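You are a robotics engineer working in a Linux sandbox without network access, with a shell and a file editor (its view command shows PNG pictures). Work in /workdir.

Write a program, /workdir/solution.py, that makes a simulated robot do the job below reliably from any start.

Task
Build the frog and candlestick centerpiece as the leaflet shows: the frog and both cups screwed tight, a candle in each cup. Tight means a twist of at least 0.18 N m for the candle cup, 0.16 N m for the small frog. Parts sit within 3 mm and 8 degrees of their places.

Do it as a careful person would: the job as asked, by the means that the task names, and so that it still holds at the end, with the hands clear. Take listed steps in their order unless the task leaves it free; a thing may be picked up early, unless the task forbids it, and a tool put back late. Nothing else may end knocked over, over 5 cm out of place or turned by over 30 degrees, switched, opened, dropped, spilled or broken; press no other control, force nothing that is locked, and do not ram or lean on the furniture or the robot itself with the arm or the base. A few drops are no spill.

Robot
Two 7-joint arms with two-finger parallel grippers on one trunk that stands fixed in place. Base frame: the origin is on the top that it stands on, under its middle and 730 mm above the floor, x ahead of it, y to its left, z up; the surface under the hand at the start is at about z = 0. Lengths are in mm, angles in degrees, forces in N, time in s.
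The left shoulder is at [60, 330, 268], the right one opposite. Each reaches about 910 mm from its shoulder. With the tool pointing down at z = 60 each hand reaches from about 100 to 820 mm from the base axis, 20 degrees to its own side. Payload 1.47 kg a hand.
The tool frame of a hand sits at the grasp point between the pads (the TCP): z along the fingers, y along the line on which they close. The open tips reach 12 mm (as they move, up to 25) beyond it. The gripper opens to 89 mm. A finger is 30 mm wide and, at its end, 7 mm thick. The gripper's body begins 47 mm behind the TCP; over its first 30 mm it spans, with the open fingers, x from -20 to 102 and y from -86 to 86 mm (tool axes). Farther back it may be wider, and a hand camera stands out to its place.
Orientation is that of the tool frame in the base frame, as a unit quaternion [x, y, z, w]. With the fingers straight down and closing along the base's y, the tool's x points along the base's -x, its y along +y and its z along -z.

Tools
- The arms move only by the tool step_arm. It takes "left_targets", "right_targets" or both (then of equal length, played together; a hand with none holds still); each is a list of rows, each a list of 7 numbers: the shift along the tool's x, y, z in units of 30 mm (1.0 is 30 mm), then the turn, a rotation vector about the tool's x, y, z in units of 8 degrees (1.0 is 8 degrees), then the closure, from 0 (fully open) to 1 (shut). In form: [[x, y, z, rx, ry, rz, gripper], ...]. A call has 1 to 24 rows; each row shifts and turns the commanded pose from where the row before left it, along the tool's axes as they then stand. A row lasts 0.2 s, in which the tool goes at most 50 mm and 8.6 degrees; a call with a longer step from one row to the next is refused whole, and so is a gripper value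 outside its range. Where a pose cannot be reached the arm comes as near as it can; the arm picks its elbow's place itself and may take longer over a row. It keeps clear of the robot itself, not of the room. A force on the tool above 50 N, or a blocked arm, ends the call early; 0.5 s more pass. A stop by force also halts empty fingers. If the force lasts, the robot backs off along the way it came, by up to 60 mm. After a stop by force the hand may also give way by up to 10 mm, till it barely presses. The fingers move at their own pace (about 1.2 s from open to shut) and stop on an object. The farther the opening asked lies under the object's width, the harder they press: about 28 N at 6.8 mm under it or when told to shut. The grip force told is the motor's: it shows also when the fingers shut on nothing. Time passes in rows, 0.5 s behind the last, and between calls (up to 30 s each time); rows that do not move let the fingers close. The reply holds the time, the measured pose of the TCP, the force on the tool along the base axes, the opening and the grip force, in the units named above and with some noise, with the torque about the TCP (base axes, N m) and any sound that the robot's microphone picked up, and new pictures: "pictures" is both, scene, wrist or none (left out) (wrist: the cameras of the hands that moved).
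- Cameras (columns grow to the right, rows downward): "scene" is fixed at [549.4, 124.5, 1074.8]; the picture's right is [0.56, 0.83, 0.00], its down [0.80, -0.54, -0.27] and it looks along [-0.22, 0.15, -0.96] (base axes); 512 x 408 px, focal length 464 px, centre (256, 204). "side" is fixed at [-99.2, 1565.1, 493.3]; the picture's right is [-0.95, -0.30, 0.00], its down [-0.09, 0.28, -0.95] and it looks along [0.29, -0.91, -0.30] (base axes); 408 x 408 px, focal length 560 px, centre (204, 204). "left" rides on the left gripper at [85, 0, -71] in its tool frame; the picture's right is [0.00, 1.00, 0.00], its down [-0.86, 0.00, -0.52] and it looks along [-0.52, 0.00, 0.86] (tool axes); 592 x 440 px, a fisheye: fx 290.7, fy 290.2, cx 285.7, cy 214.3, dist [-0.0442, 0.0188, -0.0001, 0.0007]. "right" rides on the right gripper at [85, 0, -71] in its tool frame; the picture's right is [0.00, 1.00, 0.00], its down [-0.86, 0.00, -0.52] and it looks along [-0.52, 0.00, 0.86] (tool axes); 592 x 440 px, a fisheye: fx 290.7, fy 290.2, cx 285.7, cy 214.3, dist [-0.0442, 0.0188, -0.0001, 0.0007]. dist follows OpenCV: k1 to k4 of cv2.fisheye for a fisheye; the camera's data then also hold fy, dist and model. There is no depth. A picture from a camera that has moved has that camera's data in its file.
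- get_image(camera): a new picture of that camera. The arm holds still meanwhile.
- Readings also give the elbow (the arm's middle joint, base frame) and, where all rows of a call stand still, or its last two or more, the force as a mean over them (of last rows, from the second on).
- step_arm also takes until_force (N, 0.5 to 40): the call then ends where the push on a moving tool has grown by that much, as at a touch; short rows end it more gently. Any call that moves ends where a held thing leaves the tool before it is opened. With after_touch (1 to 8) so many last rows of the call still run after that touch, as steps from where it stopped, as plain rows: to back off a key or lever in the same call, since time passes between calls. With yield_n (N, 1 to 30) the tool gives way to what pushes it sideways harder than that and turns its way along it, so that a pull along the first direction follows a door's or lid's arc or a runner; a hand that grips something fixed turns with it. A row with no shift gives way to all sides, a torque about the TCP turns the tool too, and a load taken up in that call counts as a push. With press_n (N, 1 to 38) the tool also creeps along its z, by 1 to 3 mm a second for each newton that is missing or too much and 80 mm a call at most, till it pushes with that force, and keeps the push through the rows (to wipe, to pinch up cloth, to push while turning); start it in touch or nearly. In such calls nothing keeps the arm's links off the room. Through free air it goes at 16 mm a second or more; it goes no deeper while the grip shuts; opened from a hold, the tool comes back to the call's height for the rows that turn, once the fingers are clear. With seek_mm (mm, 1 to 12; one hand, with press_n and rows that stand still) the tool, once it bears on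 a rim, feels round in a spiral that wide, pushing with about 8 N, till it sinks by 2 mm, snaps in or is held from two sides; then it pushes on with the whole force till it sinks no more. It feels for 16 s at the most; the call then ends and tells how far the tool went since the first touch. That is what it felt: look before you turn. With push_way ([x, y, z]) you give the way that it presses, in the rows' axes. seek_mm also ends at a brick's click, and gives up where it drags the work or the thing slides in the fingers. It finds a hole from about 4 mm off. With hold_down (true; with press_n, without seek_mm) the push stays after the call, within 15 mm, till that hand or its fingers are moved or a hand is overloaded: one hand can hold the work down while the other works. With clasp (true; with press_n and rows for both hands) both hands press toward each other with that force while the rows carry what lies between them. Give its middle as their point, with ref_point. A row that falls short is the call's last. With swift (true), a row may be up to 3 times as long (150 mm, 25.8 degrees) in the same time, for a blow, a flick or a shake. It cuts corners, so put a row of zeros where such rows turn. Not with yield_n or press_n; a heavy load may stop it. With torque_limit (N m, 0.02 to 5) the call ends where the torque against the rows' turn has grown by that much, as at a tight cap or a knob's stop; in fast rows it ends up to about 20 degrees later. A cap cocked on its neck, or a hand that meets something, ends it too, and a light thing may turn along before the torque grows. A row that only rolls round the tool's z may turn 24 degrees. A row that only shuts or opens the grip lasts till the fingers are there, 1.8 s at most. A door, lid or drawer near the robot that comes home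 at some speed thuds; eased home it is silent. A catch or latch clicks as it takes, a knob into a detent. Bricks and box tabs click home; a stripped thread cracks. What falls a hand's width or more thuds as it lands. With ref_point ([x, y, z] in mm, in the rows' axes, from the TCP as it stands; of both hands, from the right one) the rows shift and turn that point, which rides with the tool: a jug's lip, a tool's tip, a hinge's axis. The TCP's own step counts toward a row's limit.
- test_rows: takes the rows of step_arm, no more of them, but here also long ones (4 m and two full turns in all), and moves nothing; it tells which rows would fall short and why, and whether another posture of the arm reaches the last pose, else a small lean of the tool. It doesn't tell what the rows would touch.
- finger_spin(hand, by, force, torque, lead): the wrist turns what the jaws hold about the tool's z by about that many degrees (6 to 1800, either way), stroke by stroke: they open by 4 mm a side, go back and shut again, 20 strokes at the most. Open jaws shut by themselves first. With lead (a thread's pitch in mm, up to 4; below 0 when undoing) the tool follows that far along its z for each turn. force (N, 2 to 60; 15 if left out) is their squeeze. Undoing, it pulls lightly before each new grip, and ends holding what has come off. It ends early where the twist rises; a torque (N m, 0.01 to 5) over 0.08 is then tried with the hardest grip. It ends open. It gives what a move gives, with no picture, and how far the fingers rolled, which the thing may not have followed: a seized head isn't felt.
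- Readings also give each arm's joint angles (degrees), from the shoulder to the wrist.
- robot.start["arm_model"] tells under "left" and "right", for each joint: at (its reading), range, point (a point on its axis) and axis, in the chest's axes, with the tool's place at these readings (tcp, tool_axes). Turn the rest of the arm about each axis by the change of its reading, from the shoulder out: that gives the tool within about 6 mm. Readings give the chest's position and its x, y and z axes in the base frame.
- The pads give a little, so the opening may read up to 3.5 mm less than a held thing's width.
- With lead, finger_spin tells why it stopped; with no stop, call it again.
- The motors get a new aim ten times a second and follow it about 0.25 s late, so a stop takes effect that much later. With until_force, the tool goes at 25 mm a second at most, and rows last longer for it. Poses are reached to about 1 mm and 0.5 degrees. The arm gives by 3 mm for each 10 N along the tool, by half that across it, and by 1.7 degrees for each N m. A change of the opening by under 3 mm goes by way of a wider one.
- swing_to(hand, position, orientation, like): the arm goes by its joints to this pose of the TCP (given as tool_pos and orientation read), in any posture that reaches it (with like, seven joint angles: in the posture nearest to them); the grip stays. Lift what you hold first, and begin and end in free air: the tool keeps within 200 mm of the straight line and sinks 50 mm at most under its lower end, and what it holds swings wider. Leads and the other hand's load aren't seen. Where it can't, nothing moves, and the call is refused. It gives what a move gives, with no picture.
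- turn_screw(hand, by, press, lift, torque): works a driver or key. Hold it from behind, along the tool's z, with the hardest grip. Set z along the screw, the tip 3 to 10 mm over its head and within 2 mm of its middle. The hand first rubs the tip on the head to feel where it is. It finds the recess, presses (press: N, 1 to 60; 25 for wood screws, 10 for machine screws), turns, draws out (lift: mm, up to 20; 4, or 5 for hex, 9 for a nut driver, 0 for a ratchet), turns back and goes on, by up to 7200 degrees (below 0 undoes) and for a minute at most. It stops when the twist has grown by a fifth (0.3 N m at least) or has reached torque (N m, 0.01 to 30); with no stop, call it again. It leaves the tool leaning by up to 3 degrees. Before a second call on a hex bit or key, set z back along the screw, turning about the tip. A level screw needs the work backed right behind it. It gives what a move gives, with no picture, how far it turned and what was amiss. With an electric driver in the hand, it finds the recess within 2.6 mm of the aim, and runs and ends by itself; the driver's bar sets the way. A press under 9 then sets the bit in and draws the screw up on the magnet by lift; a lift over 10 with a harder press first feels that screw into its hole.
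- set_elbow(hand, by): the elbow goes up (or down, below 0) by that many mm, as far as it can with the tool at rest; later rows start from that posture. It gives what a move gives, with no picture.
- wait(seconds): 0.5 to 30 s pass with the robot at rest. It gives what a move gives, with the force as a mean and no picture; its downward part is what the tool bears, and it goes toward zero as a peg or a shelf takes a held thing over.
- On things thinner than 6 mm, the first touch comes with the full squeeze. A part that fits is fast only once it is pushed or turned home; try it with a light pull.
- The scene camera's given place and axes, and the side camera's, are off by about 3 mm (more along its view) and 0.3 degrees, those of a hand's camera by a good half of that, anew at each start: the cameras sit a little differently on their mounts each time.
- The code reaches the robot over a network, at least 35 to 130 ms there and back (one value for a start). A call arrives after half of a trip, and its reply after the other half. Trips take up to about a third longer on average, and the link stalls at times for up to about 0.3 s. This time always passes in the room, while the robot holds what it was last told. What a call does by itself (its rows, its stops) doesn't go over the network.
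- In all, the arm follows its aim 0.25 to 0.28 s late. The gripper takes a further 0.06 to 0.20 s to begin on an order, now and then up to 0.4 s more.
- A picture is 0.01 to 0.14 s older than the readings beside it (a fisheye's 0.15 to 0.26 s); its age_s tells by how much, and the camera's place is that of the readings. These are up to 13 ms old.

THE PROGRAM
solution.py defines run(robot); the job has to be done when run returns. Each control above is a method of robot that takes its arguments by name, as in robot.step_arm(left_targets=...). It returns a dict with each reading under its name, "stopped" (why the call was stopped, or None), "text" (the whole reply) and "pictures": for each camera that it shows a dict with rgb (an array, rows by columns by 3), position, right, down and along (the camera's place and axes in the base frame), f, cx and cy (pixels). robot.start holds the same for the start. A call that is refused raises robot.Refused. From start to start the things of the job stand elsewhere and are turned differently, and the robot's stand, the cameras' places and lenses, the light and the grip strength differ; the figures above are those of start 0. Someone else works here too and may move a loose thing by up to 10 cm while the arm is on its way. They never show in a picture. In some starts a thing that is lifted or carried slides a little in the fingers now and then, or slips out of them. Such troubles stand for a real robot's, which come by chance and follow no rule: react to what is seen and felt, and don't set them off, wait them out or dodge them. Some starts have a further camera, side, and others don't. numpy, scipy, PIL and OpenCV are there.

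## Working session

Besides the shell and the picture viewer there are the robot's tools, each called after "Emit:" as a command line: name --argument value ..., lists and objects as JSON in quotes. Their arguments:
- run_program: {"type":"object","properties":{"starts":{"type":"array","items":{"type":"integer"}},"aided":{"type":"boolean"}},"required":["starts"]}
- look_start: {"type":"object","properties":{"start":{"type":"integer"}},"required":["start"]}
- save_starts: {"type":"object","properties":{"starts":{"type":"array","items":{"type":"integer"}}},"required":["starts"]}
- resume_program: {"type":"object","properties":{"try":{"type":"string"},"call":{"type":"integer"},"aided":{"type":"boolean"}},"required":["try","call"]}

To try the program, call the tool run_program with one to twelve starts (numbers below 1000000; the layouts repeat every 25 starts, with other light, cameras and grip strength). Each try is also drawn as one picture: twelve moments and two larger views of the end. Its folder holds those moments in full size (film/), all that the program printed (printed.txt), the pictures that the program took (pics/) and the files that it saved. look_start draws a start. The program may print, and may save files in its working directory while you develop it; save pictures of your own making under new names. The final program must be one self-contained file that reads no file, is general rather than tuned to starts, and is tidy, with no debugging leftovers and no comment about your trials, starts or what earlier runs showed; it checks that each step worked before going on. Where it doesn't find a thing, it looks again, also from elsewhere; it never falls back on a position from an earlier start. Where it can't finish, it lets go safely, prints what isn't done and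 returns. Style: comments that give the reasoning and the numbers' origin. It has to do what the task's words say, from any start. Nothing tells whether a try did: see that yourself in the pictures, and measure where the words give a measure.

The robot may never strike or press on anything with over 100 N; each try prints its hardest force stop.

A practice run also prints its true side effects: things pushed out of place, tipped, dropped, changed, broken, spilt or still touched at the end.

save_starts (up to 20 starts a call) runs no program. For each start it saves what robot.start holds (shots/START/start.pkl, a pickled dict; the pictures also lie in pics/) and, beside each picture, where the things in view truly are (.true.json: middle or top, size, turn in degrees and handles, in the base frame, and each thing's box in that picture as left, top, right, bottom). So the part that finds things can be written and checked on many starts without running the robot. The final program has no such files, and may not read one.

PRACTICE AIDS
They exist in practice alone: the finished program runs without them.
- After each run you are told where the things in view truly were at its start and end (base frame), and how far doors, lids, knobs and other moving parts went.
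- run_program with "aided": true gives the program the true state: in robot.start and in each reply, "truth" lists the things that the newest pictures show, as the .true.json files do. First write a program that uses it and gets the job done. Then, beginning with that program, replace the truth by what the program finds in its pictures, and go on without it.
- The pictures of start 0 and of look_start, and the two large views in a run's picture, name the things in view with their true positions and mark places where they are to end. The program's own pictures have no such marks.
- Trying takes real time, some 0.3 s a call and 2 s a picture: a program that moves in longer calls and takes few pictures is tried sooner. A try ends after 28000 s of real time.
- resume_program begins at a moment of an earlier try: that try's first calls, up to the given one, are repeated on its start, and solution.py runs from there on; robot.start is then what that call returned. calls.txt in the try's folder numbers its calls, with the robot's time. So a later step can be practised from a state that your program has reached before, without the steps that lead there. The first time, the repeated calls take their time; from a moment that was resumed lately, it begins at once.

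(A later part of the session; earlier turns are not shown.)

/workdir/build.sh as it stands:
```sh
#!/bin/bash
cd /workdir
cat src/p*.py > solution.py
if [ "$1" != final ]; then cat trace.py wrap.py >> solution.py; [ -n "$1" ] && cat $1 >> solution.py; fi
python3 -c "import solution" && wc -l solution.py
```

```bash
cd /workdir && cat src/p1_view.py src/p3_table.py wrap.py trace.py
```

```text
# ----------------------------------------------------------------------------------- pictures

# The wrist camera's place and axes (right, down, along) in the tool frame, from the data sheet.
CAMERA_AT = np.array([85.0, 0.0, -71.0])
CAMERA_AXES = np.array([[0, 1, 0], [-0.856, 0, -0.517], [-0.517, 0, 0.856]])


def finger_tip(opening):
    """How far the tips reach beyond the TCP: they swing on 55 mm links, 12 mm out when open."""
    return np.sqrt(55 ** 2 - (opening / 2 - 9.04) ** 2) - 30.04


class View:
    """A picture, its camera, and how much each pixel looks like each material."""

    def __init__(self, picture, hand=None):
        self.hand, self.lens = hand, {k: v for k, v in picture.items() if k != "rgb"}
        self.size = np.array(picture["rgb"].shape[1::-1])
        self.axes = np.array([picture["right"], picture["down"], picture["along"]], float)
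        self.position = np.array(picture["position"], float)
        self.usable = np.ones(picture["rgb"].shape[:2], np.uint8)
        if hand:
            self.tcp, self.tool = hand.position.copy(), self.axes.T @ CAMERA_AXES
            self.mask_gripper(hand.opening)
            self.remount(hand.mount)
        self.sort_colours(picture["rgb"])

    def remount(self, mount):
        """Places the camera by the tool's reading and the mount's error (shift, turn)."""
        self.position = self.tcp + self.tool @ (CAMERA_AT + mount[:3])
        self.axes = CAMERA_AXES @ (self.tool @ spin(mount[3:])).T

    def mask_gripper(self, opening):
        """Leaves out the fingers, the palm and the black corners outside the fisheye's circle."""
        self.remount(np.zeros(6))
        self.usable[:] = 0
        cv2.circle(self.usable, (round(self.lens["cx"]), round(self.lens["cy"])), 300, 1, -1)
        self.usable[368:] = 0
        tip = finger_tip(opening)
        for side in (-1, 1):
            for section in ([(-1, 1), (10, 1), (16, -42), (-1, -42)], [(-1, -36), (18, -36), (44, -70), (-1, -70)]):
                corners = [(x, side * (opening / 2 + y), tip + z) for y, z in section for x in (-17, 17)]
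                pixels = self.project(self.tcp + np.array(corners) @ self.tool.T)
                cv2.fillConvexPoly(self.usable, cv2.convexHull(pixels.round().astype(np.int32)), 0)

    def hide(self, name, foot, axis):
        """Leaves out a part that stands in the way."""
        pixels = self.project(circles([(r + 2, z) for r, z in KINDS[name].profile], foot, axis))
        cv2.fillConvexPoly(self.usable, cv2.convexHull(pixels.round().astype(np.int32)), 0)

    def project(self, points):
        lens, q = self.lens, (points - self.position) @ self.axes.T
        off = np.maximum(np.hypot(q[..., 0], q[..., 1]), 1e-9)
        if "dist" in lens:
            angle = np.arctan2(off, q[..., 2])
            radius = angle * np.polyval([*lens["dist"][::-1], 1], np.minimum(angle, 1.5) ** 2)
        else:
            radius = off / np.maximum(q[..., 2], 1e-3)
        focal = [lens["f"], lens.get("fy", lens["f"])]
        return q[..., :2] * (radius / off)[..., None] * focal + [lens["cx"], lens["cy"]]

    def rays(self, pixels):
        lens = self.lens
        q = (pixels - np.array([lens["cx"], lens["cy"]])) / [lens["f"], lens.get("fy", lens["f"])]
        radius = np.maximum(np.linalg.norm(q, axis=-1, keepdims=True), 1e-9)
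        angle = np.arctan(radius)
        if "dist" in lens:
            for _ in range(5):
                angle = radius / np.polyval([*lens["dist"][::-1], 1], angle ** 2)
        return np.concatenate([q * np.sin(angle) / radius, np.cos(angle)], -1) @ self.axes

    def on_level(self, pixels, height):
        """Where the pixels' rays meet a level plane; rays that don't fall end far away."""
        rays = self.rays(pixels)
        return self.position + rays * ((height - self.position[2]) / np.minimum(rays[..., 2:], -1e-3))

    def sample(self, image, pixels):
        flat = np.clip(pixels, -9, 9999).reshape(-1, 2).astype(np.float32)
        grid = np.resize(flat, (len(flat) // 1000 + 1, 1000, 2))  # cv2.remap wants short rows
        values = cv2.remap(image, grid, None, cv2.INTER_LINEAR)
        return values.reshape(-1, *image.shape[2:])[:len(flat)].reshape(pixels.shape[:-1] + image.shape[2:])

    def sees(self, pixels):
        return self.sample(self.usable, pixels) > 0

    def sort_colours(self, rgb):
        """Exposure and colour cast change with every picture, so colours are taken as log ratios
        to the table's. The table is the commonest warm tone where the work top should be."""
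        logs = np.log(cv2.GaussianBlur(rgb.astype(np.float32), (0, 0), 0.6) + 6)
        tones = logs @ np.array([[1 / 3, 1, 0], [1 / 3, -1, 1], [1 / 3, 0, -1]], np.float32)
        pixels = np.mgrid[2:self.size[0]:5, 2:self.size[1]:5].reshape(2, -1).T.astype(float)
        ground = self.on_level(pixels, 0)
        wanted = self.sees(pixels) & (np.abs(ground[:, :2] - [300, 0]) < [380, 1000]).all(1)
        wood = self.sample(tones, pixels[wanted] if wanted.sum() > 300 else pixels)
        wood = wood[wood[:, 0] > np.log(30)] if (wood[:, 0] > np.log(30)).sum() > 100 else wood
        warmth = wood[:, 1] + wood[:, 2]
        table = np.median(wood[np.abs(warmth - np.percentile(warmth, 75)) < 0.05], 0)
        for _ in range(3):
            table = np.median(wood[np.linalg.norm(wood[:, 1:] - table[1:], axis=1) < 0.1], 0)
        self.tones = (tones - table).astype(np.float32)

    def colour(self, name, pixels=None):
        """0 to 1 for each pixel. The limits lie midway between the materials' measured tones."""
        light, red, yellow = np.moveaxis(self.tones if pixels is None else self.sample(self.tones, pixels), -1, 0)
        if name == "green":
            return ramp(red, -0.14, -0.26) * ramp(yellow - red, 0.1, 0.3)
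        if name == "blue":
            return ramp(red, -0.17, -0.27) * ramp(yellow, -0.24, -0.36)
        if name == "brass":
            return ramp(yellow - red, 0.08, 0.2) * ramp(red, -0.24, -0.18) * ramp(yellow - 0.25 * light, -0.2, -0.1)
        if name == "brown":
            return ramp(red - yellow, 0.06, 0.14) * ramp(red, -0.08, -0.02) * ramp(light, 0.2, 0)
        if name == "white":
            return ramp(red, -0.05, -0.1) * ramp(red, -0.28, -0.22) * ramp(yellow, 0, -0.05) * ramp(light, -0.4, -0.1)
        if name == "grey":
            return ramp(yellow, -0.1, -0.18) * ramp(red, -0.02, -0.08) * ramp(red, -0.32, -0.26)
        return ramp(np.abs(red - 0.4 * yellow), 0.09, 0.05) * ramp(np.abs(yellow), 0.17, 0.11) * ramp(light, -1.4, -1.1)

    def normals(self, points, tangents):
        along = unit(self.project(points + 0.1 * unit(tangents)) - self.project(points))
        return along[:, ::-1] * [1, -1]

    def outline(self, name, foot, axis=UP, count=48):
        """Points spread evenly round a part's outline as seen from here, and its way at each.
        Stretches where the convex hull only bridges a waist are left out."""
        points = circles(KINDS[name].profile, foot, axis)
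        sight = unit(points.mean(0) - self.position)
        across = unit(np.cross(sight, self.axes[1]))
        q = (points - self.position) @ np.array([across, np.cross(sight, across), sight]).T
        flat = (1000 * q[:, :2] / q[:, 2:]).astype(np.float32)
        hull = cv2.convexHull(flat, returnPoints=False)[:, 0]
        following = np.roll(hull, -1)
        lengths = np.linalg.norm(flat[following] - flat[hull], axis=1)
        ends = np.cumsum(lengths)
        at = (np.arange(count) + 0.5) / count * ends[-1]
        i = np.searchsorted(ends, at)
        chords = points[following[i]] - points[hull[i]]
        spread = points[following[i]] - chords * ((ends[i] - at) / lengths[i])[:, None]
        bridge = (np.abs(following[i] // 32 - hull[i] // 32) > 1) & (np.linalg.norm(chords, axis=1) > 15)
        return spread[~bridge], chords[~bridge]

    def edge_strength(self, points, tangents, span):
        """For each model point, how much of an edge lies at each half pixel along its normal."""
        normals = self.normals(points, tangents)
        offsets = np.arange(-span - 1, span + 1.1, 0.5)
        pixels = self.project(points)[:, None] + offsets[:, None] * normals[:, None]
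        tones = self.sample(self.tones, pixels) * [1, 3, 2.5]  # hue varies less than light does
        step = np.linalg.norm(tones[:, 4:] - tones[:, :-4], axis=2).astype(np.float32)
        peak = cv2.dilate(step, np.ones((1, 11)))
        # Wood grain steps by under 0.08 in two pixels, a part's edge by 0.25 or more.
        return ramp(step, 0.05, 0.25) * (step / (peak + 1e-6)) ** 4, normals


def bore(name, foot, axis=UP, count=16):
    """Points round the mouth of a part's hole, and the circle's way at each."""
    middle = foot + HEIGHT[name] * axis
    points = circles([(BORE[name], 0)], middle, axis, count)
    return points, np.cross(axis, points - middle)


def find_bore(view, name, foot, axis=UP):
    """The pixel at the middle of a bore's mouth: where its rim is darkest inside against outside."""
    middle = view.project(foot + HEIGHT[name] * axis)
    rim = view.project(bore(name, foot, axis, 32)[0])
    shifts = np.mgrid[-32:33, -32:33].reshape(2, -1, 1).T[0, :, None] / 8
    outside, inside = (view.sample(view.tones, rim + way * unit(rim - middle) + shifts)[..., 0] for way in (1, -1))
    contrast = np.minimum(outside - inside, 0.8).mean(1)
    best = shifts[contrast.argmax(), 0]
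    return middle + best if contrast.max() > 0.2 and np.abs(best).max() < 4 else None


def part_edges(view, name, foot, axis=UP):
    edges = [view.outline(name, foot, axis)]
    if name in BORE and (view.position - foot - HEIGHT[name] * axis) @ axis > 20:
        edges.append(bore(name, foot, axis))
    return tuple(np.concatenate(part) for part in zip(*edges))


def match(models, motions, spans):
    """Slides model edges over pictures. models: (view, points, tangents) each. motions: for each
    freedom, a function that gives the points' shift for one unit of it. spans: how far each is
    searched. Gives the best amounts, and for each model the share of its edge that was found."""
    strengths, slopes, owners = [], [], []
    for index, (view, points, tangents) in enumerate(models):
        pixels = view.project(points)
        seen = view.sees(pixels)
        if seen.sum() < 6:
            continue
        points, pixels = points[seen], pixels[seen]
        strength, normals = view.edge_strength(points, tangents[seen], 30)
        slopes.append(np.stack([((view.project(points + move(points)) - pixels) * normals).sum(1) for move in motions]))
        strengths.append(strength)
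        owners.append(np.full(len(points), index))
    best, shares = np.zeros(len(motions)), np.zeros(len(models))
    if not strengths:
        return best, shares
    strength, slope, owner = np.concatenate(strengths), np.concatenate(slopes, 1), np.concatenate(owners)
    rows = np.arange(len(owner))

    def found(amounts):
        at = np.clip(2 * (amounts @ slope + 30), 0, strength.shape[1] - 1.001)
        low = at.astype(int)
        return strength[rows, low] * (1 + low - at) + strength[rows, low + 1] * (at - low)

    # A coarse grid in steps of about a pixel, then finer ones round the best point.
    spans = np.array(spans, float)
    steps = np.maximum(1 / np.abs(slope).max(1), spans / (20 if len(spans) < 3 else 7))
    for _ in range(3):
        ticks = [np.arange(-np.ceil(span / step), np.ceil(span / step) + 1) * step for span, step in zip(spans, steps)]
        grid = best + np.stack(np.meshgrid(*ticks), -1).reshape(-1, len(spans))
        best = grid[np.argmax(found(grid).sum(1))]
        spans, steps = steps, steps / 3
    return best, np.bincount(owner, found(best), len(models)) / np.maximum(np.bincount(owner, None, len(models)), 1)


def shift(vector):
    return lambda points: np.asarray(vector, float)


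LEVEL_SHIFTS = [shift([1, 0, 0]), shift([0, 1, 0])]



# ------------------------------------------------------------------------------ keeping clear

LEAFLET = (170, 420, 270)  # depth of its stand, width, height; the sheet leans back by 30 degrees


def hand_shape(opening):
    """The hand as balls (x, y, z, radius) in the tool frame, after the side camera's pictures."""
    tip, half = finger_tip(opening), opening / 2
    balls = [(85, 0, -82, 25), (62, 0, -105, 10), (45, 0, -125, 10),  # the camera and its arm
             (-38, 0, -115, 25), (-38, 0, -140, 25),  # the box opposite
             (0, 0, -170, 45), (0, 0, -210, 45), (0, 0, -255, 55)]  # the wrist
    for side in (-1, 1):
        balls += [(x, side * (half + 3.5 + back / 13), tip - 3.5 - back, 3.5 + back / 13)
                  for x in (-11.5, -4, 4, 11.5) for back in range(0, 45, 7)]
        balls += [(0, side * (half + out), tip - back, 12) for out, back in ((8, 55), (20, 65), (31, 76), (29, 90))]
        balls += [(0, side * y, z, radius) for y, z, radius in ((10, -67, 20), (32, -67, 20), (22, -100, 32), (15, -135, 34))]
    return np.array(balls, float)


def outside(*gaps):
    """Distance from a box or cylinder, given the gaps along its axes; below 0 inside."""
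    gaps = np.broadcast_arrays(*gaps)
    return np.linalg.norm(np.maximum(gaps, 0), axis=0) + np.minimum(np.max(gaps, axis=0), 0)


def cell_of(points):
    index = np.round((points[..., :2] - GROUND[0, 0, :2]) / CELL).astype(int)
    return tuple(np.clip(index[..., i], 0, GROUND.shape[i] - 1) for i in (0, 1))


def disc(radius):
    return cv2.getStructuringElement(cv2.MORPH_ELLIPSE, (2 * (radius // CELL) + 1,) * 2)


class Table:
    """What is known of the work top: the base, what is on its rods, loose parts and all else."""

    def __init__(self, views, base, parts):
        self.base, self.parts, self.stacks = base, parts, {rod: [] for rod in RODS}
        wood = table_map(views)[1]
        self.leaflets, rest = [], np.where(GROUND[..., 0] > base.middle[0] + 70, wood, 1)
        while len(self.leaflets) < 4 and (patch := find_patch(rest, LEAFLET, range(-30, 31, 2), True)):
            self.leaflets.append(patch)
            rest[np.abs(GROUND[..., 1] - patch[0][1]) < 260] = 1
        # What is left when the known things are taken off the map is another kit. Its board looks
        # like the table, but shows by its studs, which stand 55 mm apart and 20 mm from its edge.
        specks = (wood < 0.7) & (self.gaps(GROUND + 5 * UP, None) > 45)
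        board = cv2.morphologyEx(specks.astype(np.uint8), cv2.MORPH_CLOSE, disc(32))
        self.clutter = cv2.dilate(cv2.morphologyEx(board, cv2.MORPH_OPEN, disc(40)), disc(24)) > 0
        self.bare = cv2.erode((wood > 0.8).astype(np.uint8), disc(36)) > 0

    def seat(self, rod):
        """Height at which the next part comes to rest; a candle stands 21 mm deep in its cup."""
        stack = self.stacks[rod]
        return BASE_SIZE[2] + sum(HEIGHT[name] for name in stack) - 21 * ("candle cup" in stack)

    def top(self, rod):
        return max(RODS[rod][1], BASE_SIZE[2] + sum(HEIGHT[name] for name in self.stacks[rod]) - 21 * ("candle" in self.stacks[rod]))

    def posts(self, ignore):
        """(place, radius, height) of every upright round thing but the one being worked on."""
        posts = [(part.foot, RADIUS[part.name], HEIGHT[part.name]) for part in self.parts if part is not ignore]
        for rod in (rod for rod in RODS if rod != ignore):
            posts.append((self.base.rod(rod, 0), 3, RODS[rod][1]))
            if self.stacks[rod]:
                posts.append((self.base.rod(rod, 0), 28, self.top(rod) if self.seat(rod) > 130 else self.seat(rod)))
        return posts

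    def gaps(self, points, hand, ignore=None):
        """Distance from each point to the nearest thing."""
        x, y, z = np.moveaxis(points, -1, 0)
        posts = self.posts(ignore) + [([0, 0], 52, 80)]  # the camera pole's foot
        for shoulder in SHOULDERS.values():
            posts += [(shoulder, 66, 20), (shoulder, 50, 330)]
        gaps = [outside(np.hypot(x - at[0], y - at[1]) - radius, z - top) for at, radius, top in posts]
        # The idle arm's shoulder bulges to one side or another; the pole has a bracket and leans back.
        gaps += [outside(np.hypot(x - at[0], y - at[1]) - 125, 160 - z)
                 for side, at in SHOULDERS.items() if hand and side != hand.side]
        gaps.append(outside(np.abs(x + 15) - 95, np.abs(y) - 33, np.abs(z - 95) - 22))
        gaps.append(np.hypot(x + 0.24 * np.maximum(z - 110, 0), y) - 22)
        local = np.moveaxis((points - self.base.middle) @ turn("z", self.base.yaw), -1, 0)
        gaps.append(outside(np.abs(local[0]) - BASE_SIZE[0] / 2, np.abs(local[1]) - BASE_SIZE[1] / 2, z - BASE_SIZE[2]))
        for middle, yaw in self.leaflets:
            back, across, _ = np.moveaxis((points - middle) @ turn("z", yaw), -1, 0)
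            sheet = 0.5 * z - 0.866 * (back + LEAFLET[0] / 2)
            gaps.append(outside(sheet, np.abs(across) - LEAFLET[1] / 2, z - LEAFLET[2]))
        if self.leaflets:  # the stands back on to the wall and its sill
            gaps.append(max(middle[0] for middle, _ in self.leaflets) + LEAFLET[0] / 2 - x + 40 * ramp(z, 230, 200))
        return np.min(gaps, axis=0)

    def clearance(self, hand, positions, axes, shape, ignore=None):
        """For each pose, the hand's least gap to anything. Coming down on clutter counts as a
        narrow gap only, since its outline is a guess."""
        balls = positions[..., None, :] + shape[:, :3] @ np.swapaxes(axes, -1, -2)
        least = (self.gaps(balls, hand, ignore) - shape[:, 3]).min(-1)
        cluttered = (self.clutter[cell_of(balls)] & (balls[..., 2] - shape[:, 3] < 35)).mean(-1)
        return np.minimum(least, 15) - 12 * cluttered

    def free_spots(self, near):
        """Bare places with room all round to set a part down, nearest first."""
        spots = GROUND[::5, ::5][(self.bare & ~self.clutter)[::5, ::5]]
        room = self.gaps(spots + 5 * UP, None)
        return spots[np.argsort(np.linalg.norm(spots - near, axis=1) / 15 - np.minimum(room, 75))]

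# ======== development wrapper (not part of the final program) ========
import pickle as _pk, time as _tm, traceback as _tb, builtins as _bi, sys as _sys
np.set_printoptions(precision=1, suppress=True, linewidth=200)
_S = dict(n=0, t=0.0, pics=0, depth=0, t0=_tm.time())
def _log(*a):
    with open('log.txt', 'a') as f: _bi.print('%4d %6.1f' % (_S['n'], _S['t']), *a, file=f)
def print(*a):
    _log('PRINT', *a); _bi.print('t=%.0f' % _S['t'], *a)
def _fmt(x):
    if isinstance(x, Part): return 'Part(%s %s %.2f)' % (x.name, x.foot[:2], x.score)
    if isinstance(x, Base): return 'Base(%s %.2f)' % (x.middle[:2], x.yaw)
    if isinstance(x, Way): return 'Way(%.1f %s goal %s yaw %.0f lean %.0f)' % (x.score, x.hand.side, x.goal[0], bearing(x.goal[1][:, 0]), x.load.lean)
    if isinstance(x, Hand): return x.side + ('' if x.load is None else '[%s %s %.1f]' % x.load)
    if isinstance(x, View): return 'pic%s' % getattr(x, 'number', '?')
    if isinstance(x, (list, tuple)): return '(' + ', '.join(map(_fmt, x)) + ')' if len(x) < 7 else '[%d]' % len(x)
    if isinstance(x, (float, np.floating)): return '%.2f' % x
    if isinstance(x, np.ndarray) and x.size == 1: return '%.2f' % x.item()
    if isinstance(x, np.ndarray) and x.shape == (3, 3): return 'R'
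    return str(x)
def _trace(owner, name, enter=False):
    f = getattr(owner, name) if owner else globals()[name]
    def g(*a, **k):
        txt = name + ' ' + ' '.join(_fmt(x) for x in a if not isinstance(x, Job))
        if enter: _log('>>', txt); return f(*a, **k)
        r = f(*a, **k); _log('  =', txt, '->', _fmt(r)); return r
    setattr(owner, name, g) if owner else globals().__setitem__(name, g)
class _Robot:
    def __init__(s, r): s.r = r; s.start = r.start; s.Refused = r.Refused
    def __getattr__(s, name):
        def call(**k):
            r = getattr(s.r, name)(**k); _S['n'] += 1; _S['t'] = r.get('time_s', _S['t'])
            if name == 'get_image': _S['pic'] = r['pictures'][k['camera']]; return r
            ex = [l[:230] for l in r['text'].split('\n') if l and not l.startswith(('left_', 'right_', 'chest', 'time_s', 'head pan'))]
            if name == 'test_rows':
                if 'every row' not in r['text']: _log('   test', ex)
                return r
            side = k.get('hand') or ('left' if 'left_targets' in k else 'right')
            opts = {a: (b if not isinstance(b, list) else len(b)) for a, b in k.items() if a not in ('pictures', 'hand')}
            if side + '_tool_pos' in r:
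                _log('   ', side[0], name[:4], ' '.join('%s=%s' % (a.replace(side + '_targets', 'n'), b) for a, b in opts.items()), np.array(r[side + '_tool_pos']), 'F', np.array(r[side + '_ft_force']),
                     'op', r[side + '_opening'], r[side + '_finger_force'], 'q', np.array(r[side + '_joint angles']).round().astype(int)[[2, 6]], ex or '')
            return r
        return call
_view_init = View.__init__
def _vi(s, picture, hand=None):
    _view_init(s, picture, hand); _S['pics'] += 1; s.number = n = _S['pics']
    d = {k: v for k, v in picture.items() if k != 'rgb'}; d['png'] = cv2.imencode('.png', picture['rgb'])[1]; d['by'] = _sys._getframe(2).f_code.co_name; d['t'] = _S['t']
    if hand: d.update(cam=hand.side, tcp=hand.position, opening=hand.opening, mount=hand.mount, load=hand.load and tuple(hand.load))
    J = _S.get('job')
    if J and J.table: d.update(base=(J.table.base.middle, J.table.base.yaw), stacks={k: list(v) for k, v in J.table.stacks.items()}, parts=[(p.name, p.foot) for p in J.table.parts])
    _pk.dump(d, open('v_%03d.pkl' % n, 'wb'))
View.__init__ = _vi
_job_init = Job.__init__
def _ji(s, r): _job_init(s, r); _S['job'] = s
Job.__init__ = _ji
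for _n in _ENTER:
    if hasattr(Job, _n): _trace(Job, _n, True)
for _n in _RESULT:
    if hasattr(Job, _n): _trace(Job, _n)
_trace(Base, 'refit')
_solve = Calibration.solve
def _so(s): _solve(s); _log('  mounts', *[np.array2string(h.mount, precision=2) for h in s.hands])
Calibration.solve = _so
_run = run
def run(robot):
    try: _run(_Robot(robot))
    except Exception: _log(_tb.format_exc()); raise
    finally: _log('real %.0f s' % (_tm.time() - _S['t0']))
_ENTER = 'do_step pick fit set_down screw look_for park feel'.split()
_RESULT = 'approach locate measure_load sits unclaimed'.split()
```

```bash
cd /workdir && cat src/p2_find.py
```

```text
# ------------------------------------------------------------------------------ finding things


FAIR_FIT = 0.45  # the right part in the right place scores 0.6 to 0.9, a bare patch under 0.3
SHOULDERS = {"left": np.array([60.0, 330.0, 0.0]), "right": np.array([60.0, -330.0, 0.0])}


class Part:
    """A loose part. foot is the middle of its underside; place stays the same while it isn't moved."""

    def __init__(self, name, foot, score=0.0):
        self.name, self.foot, self.score = name, np.array(foot, float), score
        self.place = self.foot.copy()


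def on_table(point):
    """Within the arms' reach, and not on the feet of the camera pole (radius 50) or the arms (63)."""
    return (-80 < point[0] < 760 and abs(point[1]) < 1000 and apart(point, [0, 0]) > 62
            and all(apart(point, shoulder) > 72 for shoulder in SHOULDERS.values()))


def guesses(view, names):
    """(name, foot) for each patch of colour that has about the size of such a part."""
    for colour in {KINDS[name].colour for name in names}:
        mask = cv2.morphologyEx(((view.colour(colour) > 0.5) & (view.usable > 0)).astype(np.uint8),
                                cv2.MORPH_OPEN, np.ones((3, 3)))
        _, _, stats, middles = cv2.connectedComponentsWithStats(mask)
        for area, middle in zip(stats[1:, cv2.CC_STAT_AREA], middles[1:]):
            for name in (name for name in names if KINDS[name].colour == colour and area >= 25):
                # The shaded side of a white part takes on the table's colour; its top stays white.
                foot = view.on_level(middle, HEIGHT[name] * (0.7 if colour == "white" else 0.5)) * [1, 1, 0]
                if not on_table(foot) or not in_view(view, name, foot, 0.5):
                    continue
                pixels = view.project(view.outline(name, foot)[0])
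                ratio = area / cv2.contourArea(pixels.astype(np.float32))
                around = middle + 1.35 * (pixels - middle)
                if (0.15 if colour == "white" else 0.45) < ratio < 1.6 and view.colour("wood", around).mean() > 0.3:
                    yield name, foot


def in_view(view, name, foot, share=0.7):
    """Whether that much of the part shows, large enough and from more than 25 degrees above."""
    sight = view.position - foot
    far = np.linalg.norm(sight)
    if far > 2.4 * view.lens["f"] or sight[2] < 0.42 * far:
        return False
    return view.sees(view.project(circles(KINDS[name].profile, foot, count=8))).mean() >= share


def colour_fit(view, name, foot, axis=UP):
    """How well the part's colour fills its outline and ends there."""
    pixels = view.project(view.outline(name, foot, axis)[0])
    middle = view.project(foot + HEIGHT[name] / 2 * axis)
    spokes = pixels - middle
    inside = np.concatenate([middle + share * spokes for share in (0.45, 0.65, 0.85)])
    outside = pixels + 0.1 * spokes + 2 * unit(spokes)
    filled, spilt = (view.colour(KINDS[name].colour, p[view.sees(p)]).sum() / max(view.sees(p).sum(), 1)
                     for p in (inside, outside))
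    return (min(1, 1.6 * filled) if KINDS[name].colour == "white" else filled) - spilt


def fit_part(views, name, foot, span):
    """The upright part that best explains the nearest views; its score is 1 for a perfect fit."""
    views = sorted((view for view in views if in_view(view, name, foot)),
                   key=lambda view: np.linalg.norm(view.position - foot) / view.lens["f"])[:6]
    if not views:
        return Part(name, foot)
    for span in (span, 2):
        step, shares = match([(view, *part_edges(view, name, foot)) for view in views], LEVEL_SHIFTS, [span] * 2)
        foot = foot + [*step, 0]
    scores = sorted(((share + colour_fit(view, name, foot)) / 2 for view, share in zip(views, shares)), reverse=True)
    # Some views are hidden by other things, so only the better ones count.
    return Part(name, foot, np.mean(scores[:max(2, len(scores) - 2)]))


def sight_parts(views, names):
    """Every place where one of these parts may stand, best first."""
    tried, parts = [], []
    for view in views:
        for name, foot in guesses(view, names):
            if all(name != other or apart(foot, at) > 8 for other, at in tried):
                parts.append(fit_part(views, name, foot, 16 if KINDS[name].colour == "white" else 10))
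                tried += [(name, foot), (name, parts[-1].foot)]
    return sorted((part for part in parts if part.score > 0.3 and on_table(part.foot)),
                  key=lambda part: -part.score)


def take_stock(sighted, names):
    """One part for each name, no two in one place, so that together they fit best. Some kinds look
    alike from afar (collar and stem, frog and ball); knowing how many there are tells them apart."""
    places, table = [], []
    for part in sorted(sighted, key=lambda part: -part.score):
        index = next((i for i, place in enumerate(places) if apart(place, part.foot) < 25), len(places))
        if index == len(places):
            places.append(part.foot)
            table.append({})
        table[index].setdefault(part.name, part)
    scores = np.array([[row[name].score if name in row else 0 for name in names] for row in table])
    pairs = zip(*linear_sum_assignment(scores.reshape(-1, len(names)), maximize=True))
    return [table[i][names[j]] for i, j in pairs if scores[i, j] > FAIR_FIT]


class Calibration:
    """Works out how each wrist camera sits on its mount. A bore is a sharp dark spot at a known
    height; its rays from different poses meet only if the mount is right."""

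    def __init__(self, hands):
        self.hands, self.places, self.sightings = hands, [], []

    def add(self, view, part):
        top = part.foot + HEIGHT[part.name] * UP
        sight = view.position - top
        if not (view.hand and part.name in THREADED and np.linalg.norm(sight) < min(480, 1.7 * sight[2])
                and in_view(view, part.name, part.foot, 0.6) and view.sees(view.project(top))):
            return
        rough, _ = match([(view, *part_edges(view, part.name, part.foot))], LEVEL_SHIFTS, [8, 8])
        pixel = find_bore(view, part.name, part.foot + [*rough, 0])
        if pixel is not None:
            if not any(place is part.place for place in self.places):
                self.places.append(part.place)
            index = next(i for i, place in enumerate(self.places) if place is part.place)
            ray = view.axes @ view.rays(pixel)
            self.sightings.append((self.hands.index(view.hand), index, view.tcp, view.tool, ray, top[2]))

    def solve(self):
        if not self.sightings:
            return
        side, index, tcp, tool, ray, height = map(np.array, zip(*self.sightings))
        first = np.array(self.places)[:, :2]
        # The data sheet's errors: about 1.5 mm across the view, twice that along it, 0.2 degrees.
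        prior = np.zeros((6, 6))
        prior[:3, :3], prior[3:, 3:] = CAMERA_AXES / [[1.5], [1.5], [3.5]], np.eye(3) / 0.2

        def misfit(unknown):
            mounts, moves = unknown[:12].reshape(2, 6), unknown[12:].reshape(-1, 2)
            tops = np.column_stack([(first + moves)[index], height])
            local = np.einsum("ni,nij->nj", tops - tcp, tool) - CAMERA_AT - mounts[side, :3]
            seen = unit(np.einsum("ni,nij->nj", local, spin(mounts[:, 3:])[side])) @ CAMERA_AXES.T
            # A bore's middle is found to a quarter of a pixel, which is 0.001 rad.
            return np.concatenate([(seen - ray).ravel() / 0.001, (mounts @ prior.T).ravel(), moves.ravel() / 20])

        begin = np.concatenate([*(hand.mount for hand in self.hands), np.zeros(first.size)])
        solved = least_squares(misfit, begin, loss="soft_l1").x
        for hand, mount in zip(self.hands, solved[:12].reshape(2, 6)):
            hand.mount = mount


# The table as a map with 4 mm cells, as far as the arms reach.
CELL = 4
GROUND = np.stack(np.meshgrid(np.arange(-148.0, 850, CELL), np.arange(-1100.0, 1100, CELL), 0, indexing="ij"), -1)[:, :, 0]


def table_map(views):
    """For each cell: whether any view saw bare wood there, and what share of them did (0.5: unseen)."""
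    most, total, count = np.zeros((3, *GROUND.shape[:2]), np.float32)
    for view in views:
        pixels, sight = view.project(GROUND), view.position - GROUND
        far = np.linalg.norm(sight, axis=-1)
        seen = view.sees(pixels) & (far < 2.4 * view.lens["f"]) & (sight[..., 2] > 0.42 * far)
        wood = seen * view.sample(cv2.blur(view.colour("wood").astype(np.float32), (3, 3)), pixels)
        most, total, count = np.maximum(most, wood), total + wood, count + seen
    return [np.where(count > 0, wood, 0.5).astype(np.float32) for wood in (most, total / np.maximum(count, 1))]


class Base:
    """The three-rod base. Its long axis, at the angle yaw, points to the tall rod."""

    def __init__(self, middle, yaw):
        self.middle, self.yaw = np.array(middle, float), yaw

    def rod(self, name, height):
        return self.middle + RODS[name][0] * heading(self.yaw) + height * UP

    def edges(self, view):
        """The block's outline: a side that faces the camera ends at the table, the others on top."""
        points, ways = [], []
        for quarter in range(4):
            out, along = heading(self.yaw + 90 * quarter), heading(self.yaw + 90 * quarter + 90)
            depth, length = BASE_SIZE[quarter % 2] / 2, BASE_SIZE[1 - quarter % 2] / 2
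            height = 0 if (view.position - self.middle) @ out > depth else BASE_SIZE[2]
            for at in np.linspace(5 - length, length - 5, 16 + 12 * (quarter % 2)):
                points.append(self.middle + depth * out + at * along + height * UP)
                ways.append(along)
        return np.array(points), np.array(ways)

    def refit(self, views, span):
        """The base that fits these views best near this one, and the share of its outline found."""
        base = self
        for span in (span, 1.5):
            middle = base.middle
            motions = LEVEL_SHIFTS + [lambda points: np.radians(np.cross(UP, points - middle))]
            step, shares = match([(view, *base.edges(view)) for view in views], motions, [span, span, span / 3])
            base = Base(middle + [*step[:2], 0], base.yaw + step[2])
        return base, shares.max()


def find_patch(wood, size, yaws, open_back=False):
    """Middle and angle of the rectangle that best covers the map's wood and has wood round it."""
    cells, best = np.stack(np.mgrid[-66:67, -66:67], -1) * CELL, (0.55, None)
    for yaw in yaws:
        beyond = cells @ turn("z", yaw)[:2, :2]
        behind = open_back & (beyond[..., 0] > size[0] / 2)
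        beyond = (np.abs(beyond) - np.array(size[:2]) / 2).max(-1)
        inside, round_it = beyond < 0, (beyond > 0) & (beyond < 24) & ~behind
        scores = cv2.filter2D(wood, -1, round_it / round_it.sum() - inside / inside.sum())
        if scores.max() > best[0]:
            best = scores.max(), (GROUND[np.unravel_index(scores.argmax(), scores.shape)], yaw)
    return best[1]


def find_base(views):
    patch = find_patch(table_map(views)[0], BASE_SIZE, range(0, 180, 3))
    if patch is None:
        return None
    near = sorted((view for view in views if view.hand), key=lambda view: apart(view.position, patch[0]))[:8]
    base = Base(*patch).refit(near, 8)[0]

    def rod_shows(guess):
        """Only the tall rod fills the stretch between the short rod's tip and its own."""
        points = np.array([guess.rod("tall", z) for z in range(148, 178, 3)])
        total = 0
        for view in views:
            side = 3 * unit(np.cross(UP, points[0] - view.position))
            edges = np.concatenate([points + side, points - side]), np.tile(UP, (2 * len(points), 1))
            total += match([(view, *edges)], [shift(side / 3)], [3])[1][0] ** 4
        return total

    return max((base, Base(base.middle, base.yaw + 180)), key=rod_shows)
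```

```bash
cd /workdir && ./build.sh
```

```text
1252 solution.py
```

Emit:
run_program --starts '[0,1,2]'

```text
start 0: the program crashed; ended at 47 s after 43 calls; force stops 0; side effects: none; picture: runs/019_start0/film.png
truly, at the start (base frame, mm): three-rod base middle [345.0, 381.0, 90.0], turned -89.0 degrees; round foot middle [486.0, 611.0, 9.0], turned -21.0 degrees; ball bead middle [254.0, 52.0, 15.0], turned -145.0 degrees; vase spindle middle [97.0, 730.0, 26.0], turned -47.0 degrees; spacer ring middle [376.0, 180.0, 5.0], turned 165.0 degrees; spool spindle middle [265.0, 661.0, 15.0], turned 180.0 degrees; drip pan middle [458.0, -48.0, 6.0], turned -61.0 degrees; finial foot middle [155.0, 126.0, 9.0], turned 28.0 degrees; tapered stem middle [227.0, 479.0, 11.0], turned 47.0 degrees; finial collar middle [391.0, 592.0, 5.0], turned 175.0 degrees; finial ball middle [460.0, 238.0, 25.0], turned 100.0 degrees; round foot middle [356.0, -6.0, 9.0], turned -115.0 degrees; vase spindle middle [256.0, 144.0, 26.0], turned -159.0 degrees; ball bead middle [465.0, 419.0, 15.0], turned 72.0 degrees; drip pan middle [127.0, -19.0, 6.0], turned 166.0 degrees; short candle middle [397.0, 74.0, 44.0], turned -28.0 degrees
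truly, at the end (base frame, mm): three-rod base middle [345.0, 381.0, 90.0], turned -89.0 degrees; round foot middle [486.0, 611.0, 9.0], turned -21.0 degrees; ball bead middle [254.0, 52.0, 15.0], turned -145.0 degrees; vase spindle middle [97.0, 730.0, 26.0], turned -47.0 degrees; spacer ring middle [376.0, 180.0, 5.0], turned 165.0 degrees; spool spindle middle [265.0, 661.0, 15.0], turned 180.0 degrees; drip pan middle [458.0, -48.0, 6.0], turned -61.0 degrees; finial foot middle [155.0, 126.0, 9.0], turned 28.0 degrees; tapered stem middle [227.0, 479.0, 11.0], turned 47.0 degrees; finial collar middle [391.0, 592.0, 5.0], turned 175.0 degrees; finial ball middle [460.0, 238.0, 25.0], turned 100.0 degrees; round foot middle [356.0, -6.0, 9.0], turned -115.0 degrees; vase spindle middle [256.0, 144.0, 26.0], turned -159.0 degrees; ball bead middle [465.0, 419.0, 15.0], turned 72.0 degrees; drip pan middle [127.0, -19.0, 6.0], turned 166.0 degrees; short candle middle [397.0, 74.0, 44.0], turned -28.0 degrees
Traceback (most recent call last):
  File "solution.py", line 1250, in run
    try: _run(_Robot(robot))
         ~~~~^^^^^^^^^^^^^^^
  File "solution.py", line 1175, in run
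    job.survey()
    ~~~~~~~~~~^^
  File "solution.py", line 918, in survey
    views = [View(self.robot.get_image(camera="scene")["pictures"]["scene"])] + self.sweep(self.hands)
                                                                                ~~~~~~~~~~^^^^^^^^^^^^
  File "solution.py", line 908, in sweep
    self.travel(hand, hand.round_shoulder(azimuth * hand.outward, 380, self.carrying_height() + 20, turned), rest=2)
    ~~~~~~~~~~~^^^^^^^^^^^^^^^^^^^^^^^^^^^^^^^^^^^^^^^^^^^^^^^^^^^^^^^^^^^^^^^^^^^^^^^^^^^^^^^^^^^^^^^^^^^^^^^^^^^^^
  File "solution.py", line 844, in travel
    if hand.follow(self.roomiest_arc(hand, gate) + [gate] * rest):
       ~~~~~~~~~~~^^^^^^^^^^^^^^^^^^^^^^^^^^^^^^^^^^^^^^^^^^^^^^^
  File "solution.py", line 717, in follow
    reply = self.robot.step_arm(**{f"{self.side}_targets": self.rows(some)}, pictures="none", **options)
  File "solution.py", line 1215, in call
    r = getattr(s.r, name)(**k); _S['n'] += 1; _S['t'] = r.get('time_s', _S['t'])
Refused: row 1 steps farther than a row can; nothing moved

start 1: the program crashed; ended at 7 s after 5 calls; force stops 0; side effects: none; picture: runs/019_start1/film.png
truly, at the start (base frame, mm): three-rod base middle [321.0, -129.0, 90.0], turned 90.0 degrees; round foot middle [143.0, 113.0, 9.0], turned 4.0 degrees; ball bead middle [213.0, -72.0, 15.0], turned -166.0 degrees; vase spindle middle [290.0, 151.0, 26.0], turned -144.0 degrees; spacer ring middle [85.0, -116.0, 5.0], turned 85.0 degrees; spool spindle middle [355.0, 124.0, 15.0], turned 122.0 degrees; drip pan middle [261.0, -383.0, 6.0], turned 54.0 degrees; finial foot middle [439.0, -217.0, 9.0], turned 108.0 degrees; tapered stem middle [203.0, 34.0, 11.0], turned -68.0 degrees; finial collar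 middle [370.0, 227.0, 5.0], turned 79.0 degrees; finial ball middle [220.0, -488.0, 25.0], turned -118.0 degrees; round foot middle [78.0, -548.0, 9.0], turned 23.0 degrees; vase spindle middle [396.0, -531.0, 26.0], turned -175.0 degrees; ball bead middle [280.0, 284.0, 15.0], turned -84.0 degrees; drip pan middle [413.0, -296.0, 6.0], turned 98.0 degrees; short candle middle [156.0, -277.0, 44.0], turned 11.0 degrees
truly, at the end (base frame, mm): three-rod base middle [321.0, -129.0, 90.0], turned 90.0 degrees; round foot middle [143.0, 113.0, 9.0], turned 4.0 degrees; ball bead middle [213.0, -72.0, 15.0], turned -166.0 degrees; vase spindle middle [290.0, 151.0, 26.0], turned -144.0 degrees; spacer ring middle [85.0, -116.0, 5.0], turned 85.0 degrees; spool spindle middle [355.0, 124.0, 15.0], turned 122.0 degrees; drip pan middle [261.0, -383.0, 6.0], turned 54.0 degrees; finial foot middle [439.0, -217.0, 9.0], turned 108.0 degrees; tapered stem middle [203.0, 34.0, 11.0], turned -68.0 degrees; finial collar middle [370.0, 227.0, 5.0], turned 79.0 degrees; finial ball middle [220.0, -488.0, 25.0], turned -118.0 degrees; round foot middle [78.0, -548.0, 9.0], turned 23.0 degrees; vase spindle middle [396.0, -531.0, 26.0], turned -175.0 degrees; ball bead middle [280.0, 284.0, 15.0], turned -84.0 degrees; drip pan middle [413.0, -296.0, 6.0], turned 98.0 degrees; short candle middle [156.0, -277.0, 44.0], turned 11.0 degrees
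Traceback (most recent call last):
  File "solution.py", line 1250, in run
    try: _run(_Robot(robot))
         ~~~~^^^^^^^^^^^^^^^
  File "solution.py", line 1175, in run
    job.survey()
    ~~~~~~~~~~^^
  File "solution.py", line 916, in survey
    self.park(hand)
    ~~~~~~~~~^^^^^^
  File "solution.py", line 1208, in g
    if enter: _log('>>', txt); return f(*a, **k)
                                      ~^^^^^^^^^
  File "solution.py", line 828, in park
    self.travel(hand, hand.round_shoulder(90 * hand.outward, 380, 340, twist))
    ~~~~~~~~~~~^^^^^^^^^^^^^^^^^^^^^^^^^^^^^^^^^^^^^^^^^^^^^^^^^^^^^^^^^^^^^^^
  File "solution.py", line 844, in travel
    if hand.follow(self.roomiest_arc(hand, gate) + [gate] * rest):
       ~~~~~~~~~~~^^^^^^^^^^^^^^^^^^^^^^^^^^^^^^^^^^^^^^^^^^^^^^^
  File "solution.py", line 717, in follow
    reply = self.robot.step_arm(**{f"{self.side}_targets": self.rows(some)}, pictures="none", **options)
  File "solution.py", line 1215, in call
    r = getattr(s.r, name)(**k); _S['n'] += 1; _S['t'] = r.get('time_s', _S['t'])
Refused: row 1 steps farther than a row can; nothing moved

start 2: the program crashed; ended at 7 s after 5 calls; force stops 0; side effects: none; picture: runs/019_start2/film.png
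truly, at the start (base frame, mm): three-rod base middle [346.0, 8.0, 90.0], turned -94.0 degrees; round foot middle [248.0, 291.0, 9.0], turned 36.0 degrees; ball bead middle [480.0, -278.0, 15.0], turned 70.0 degrees; vase spindle middle [250.0, 35.0, 26.0], turned -129.0 degrees; spacer ring middle [213.0, -279.0, 5.0], turned 22.0 degrees; spool spindle middle [412.0, 253.0, 15.0], turned -87.0 degrees; drip pan middle [524.0, -345.0, 6.0], turned 92.0 degrees; finial foot middle [133.0, -402.0, 9.0], turned 97.0 degrees; tapered stem middle [171.0, 94.0, 11.0], turned 5.0 degrees; finial collar middle [38.0, 128.0, 5.0], turned -15.0 degrees; finial ball middle [392.0, -231.0, 25.0], turned -154.0 degrees; round foot middle [192.0, -177.0, 9.0], turned -120.0 degrees; vase spindle middle [302.0, -268.0, 26.0], turned -35.0 degrees; ball bead middle [470.0, 239.0, 15.0], turned 142.0 degrees; drip pan middle [103.0, 53.0, 6.0], turned 14.0 degrees; short candle middle [215.0, -399.0, 44.0], turned 61.0 degrees
truly, at the end (base frame, mm): three-rod base middle [346.0, 8.0, 90.0], turned -94.0 degrees; round foot middle [248.0, 291.0, 9.0], turned 36.0 degrees; ball bead middle [480.0, -278.0, 15.0], turned 70.0 degrees; vase spindle middle [250.0, 35.0, 26.0], turned -129.0 degrees; spacer ring middle [213.0, -279.0, 5.0], turned 22.0 degrees; spool spindle middle [412.0, 253.0, 15.0], turned -87.0 degrees; drip pan middle [524.0, -345.0, 6.0], turned 92.0 degrees; finial foot middle [133.0, -402.0, 9.0], turned 97.0 degrees; tapered stem middle [171.0, 94.0, 11.0], turned 5.0 degrees; finial collar middle [38.0, 128.0, 5.0], turned -15.0 degrees; finial ball middle [392.0, -231.0, 25.0], turned -154.0 degrees; round foot middle [192.0, -177.0, 9.0], turned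 -120.0 degrees; vase spindle middle [302.0, -268.0, 26.0], turned -35.0 degrees; ball bead middle [470.0, 239.0, 15.0], turned 142.0 degrees; drip pan middle [103.0, 53.0, 6.0], turned 14.0 degrees; short candle middle [215.0, -399.0, 44.0], turned 61.0 degrees
Traceback (most recent call last):
  File "solution.py", line 1250, in run
    try: _run(_Robot(robot))
         ~~~~^^^^^^^^^^^^^^^
  File "solution.py", line 1175, in run
    job.survey()
    ~~~~~~~~~~^^
  File "solution.py", line 916, in survey
    self.park(hand)
    ~~~~~~~~~^^^^^^
  File "solution.py", line 1208, in g
    if enter: _log('>>', txt); return f(*a, **k)
                                      ~^^^^^^^^^
  File "solution.py", line 828, in park
    self.travel(hand, hand.round_shoulder(90 * hand.outward, 380, 340, twist))
    ~~~~~~~~~~~^^^^^^^^^^^^^^^^^^^^^^^^^^^^^^^^^^^^^^^^^^^^^^^^^^^^^^^^^^^^^^^
  File "solution.py", line 844, in travel
    if hand.follow(self.roomiest_arc(hand, gate) + [gate] * rest):
       ~~~~~~~~~~~^^^^^^^^^^^^^^^^^^^^^^^^^^^^^^^^^^^^^^^^^^^^^^^
  File "solution.py", line 717, in follow
    reply = self.robot.step_arm(**{f"{self.side}_targets": self.rows(some)}, pictures="none", **options)
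  File "solution.py", line 1215, in call
    r = getattr(s.r, name)(**k); _S['n'] += 1; _S['t'] = r.get('time_s', _S['t'])
Refused: row 1 steps farther than a row can; nothing moved
```

```bash
cd /workdir && head -20 runs/019_start1/log.txt | cut -c1-330; tail -32 runs/019_start0/log.txt | head -12| cut -c1-330
```

```text
   1    1.3     l step n=1 [387.  -58.3 339.8] F [-0.1  0.   0.4] op 88.6 0.0 q [   2 -130] ["left joints allow a turn about the tool's z of: [40.0, -300.0]"]
   2    2.0     r step n=1 [ 343.7 -432.5  339.6] F [0.  1.  0.1] op 88.7 0.0 q [ 20 147] ["right joints allow a turn about the tool's z of: [70.0, -360.0]"]
   2    2.0 >> park right
   3    2.8     r step n=1 [ 343.7 -432.6  339.7] F [-0.1 -0.5  0.2] op 88.7 0.0 q [ 20 147] ["right joints allow a turn about the tool's z of: [70.0, -360.0]"]
   4    7.0     r step n=24 [ 194.3 -655.1  338.9] F [ 0.  -0.6 -0.5] op 88.7 0.0 q [ 44 175] ['right hand out of reach, approached as far as the arm can: row 18 (row 18: joint 1, 7 at its end (1 is at the shoulder); short by 17.0 mm and 7.0 degrees)', "right joints allow a turn about the tool's z of: [0.0, -360.0]"]
   4    7.0 Traceback (most recent call last):
  File "solution.py", line 1250, in run
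    try: _run(_Robot(robot))
         ~~~~^^^^^^^^^^^^^^^
  File "solution.py", line 1175, in run
    job.survey()
    ~~~~~~~~~~^^
  File "solution.py", line 916, in survey
    self.park(hand)
    ~~~~~~~~~^^^^^^
  File "solution.py", line 1208, in g
    if enter: _log('>>', txt); return f(*a, **k)
                                      ~^^^^^^^^^
  File "solution.py", line 828, in park
    self.travel(hand, hand.round_shoulder(90 * hand.outward, 380, 340, twist))
  36   44.5     r step n=12 [ 270.4 -687.2  339.1] F [-1.1  0.9  0.3] op 88.8 0.0 q [ -25 -175] ["right hand out of reach, approached as far as the arm can: row 1 (row 1: the arm would meet the robot's body; short by 28.0 mm and 7.0 degrees)", "right joints allow a turn about the tool's z of: [360.0, 0.0]"]
  38   45.4     r step n=17 [ 270.4 -687.2  339.1] F [-0.9  0.3  0.3] op 88.8 0.0 q [ -25 -175] ["right hand out of reach, approached as far as the arm can: row 1 (row 1: the arm would meet the robot's body; short by 37.0 mm and 7.0 degrees)", "right joints allow a turn about the tool's z of: [360.0, 0.0]"]
  40   46.4     r step n=21 [ 271.9 -687.2  339.1] F [ 0.1  0.2 -0.9] op 88.8 0.2 q [ -25 -176] ["right hand out of reach, approached as far as the arm can: row 1 (row 1: the arm would meet the robot's body; short by 39.0 mm and 7.0 degrees)", "right joints allow a turn about the tool's z of: [360.0, 0.0]"]
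  42   47.4     r step n=24 [ 271.9 -687.2  339.1] F [ 0.5 -0.4  0. ] op 88.8 0.1 q [ -25 -176] ["right hand out of reach, approached as far as the arm can: row 1 (row 1: the arm would meet the robot's body; short by 25.0 mm and 7.0 degrees)", "right joints allow a turn about the tool's z of: [360.0, 0.0]"]
  42   47.4 Traceback (most recent call last):
  File "solution.py", line 1250, in run
    try: _run(_Robot(robot))
         ~~~~^^^^^^^^^^^^^^^
  File "solution.py", line 1175, in run
    job.survey()
    ~~~~~~~~~~^^
  File "solution.py", line 918, in survey
```

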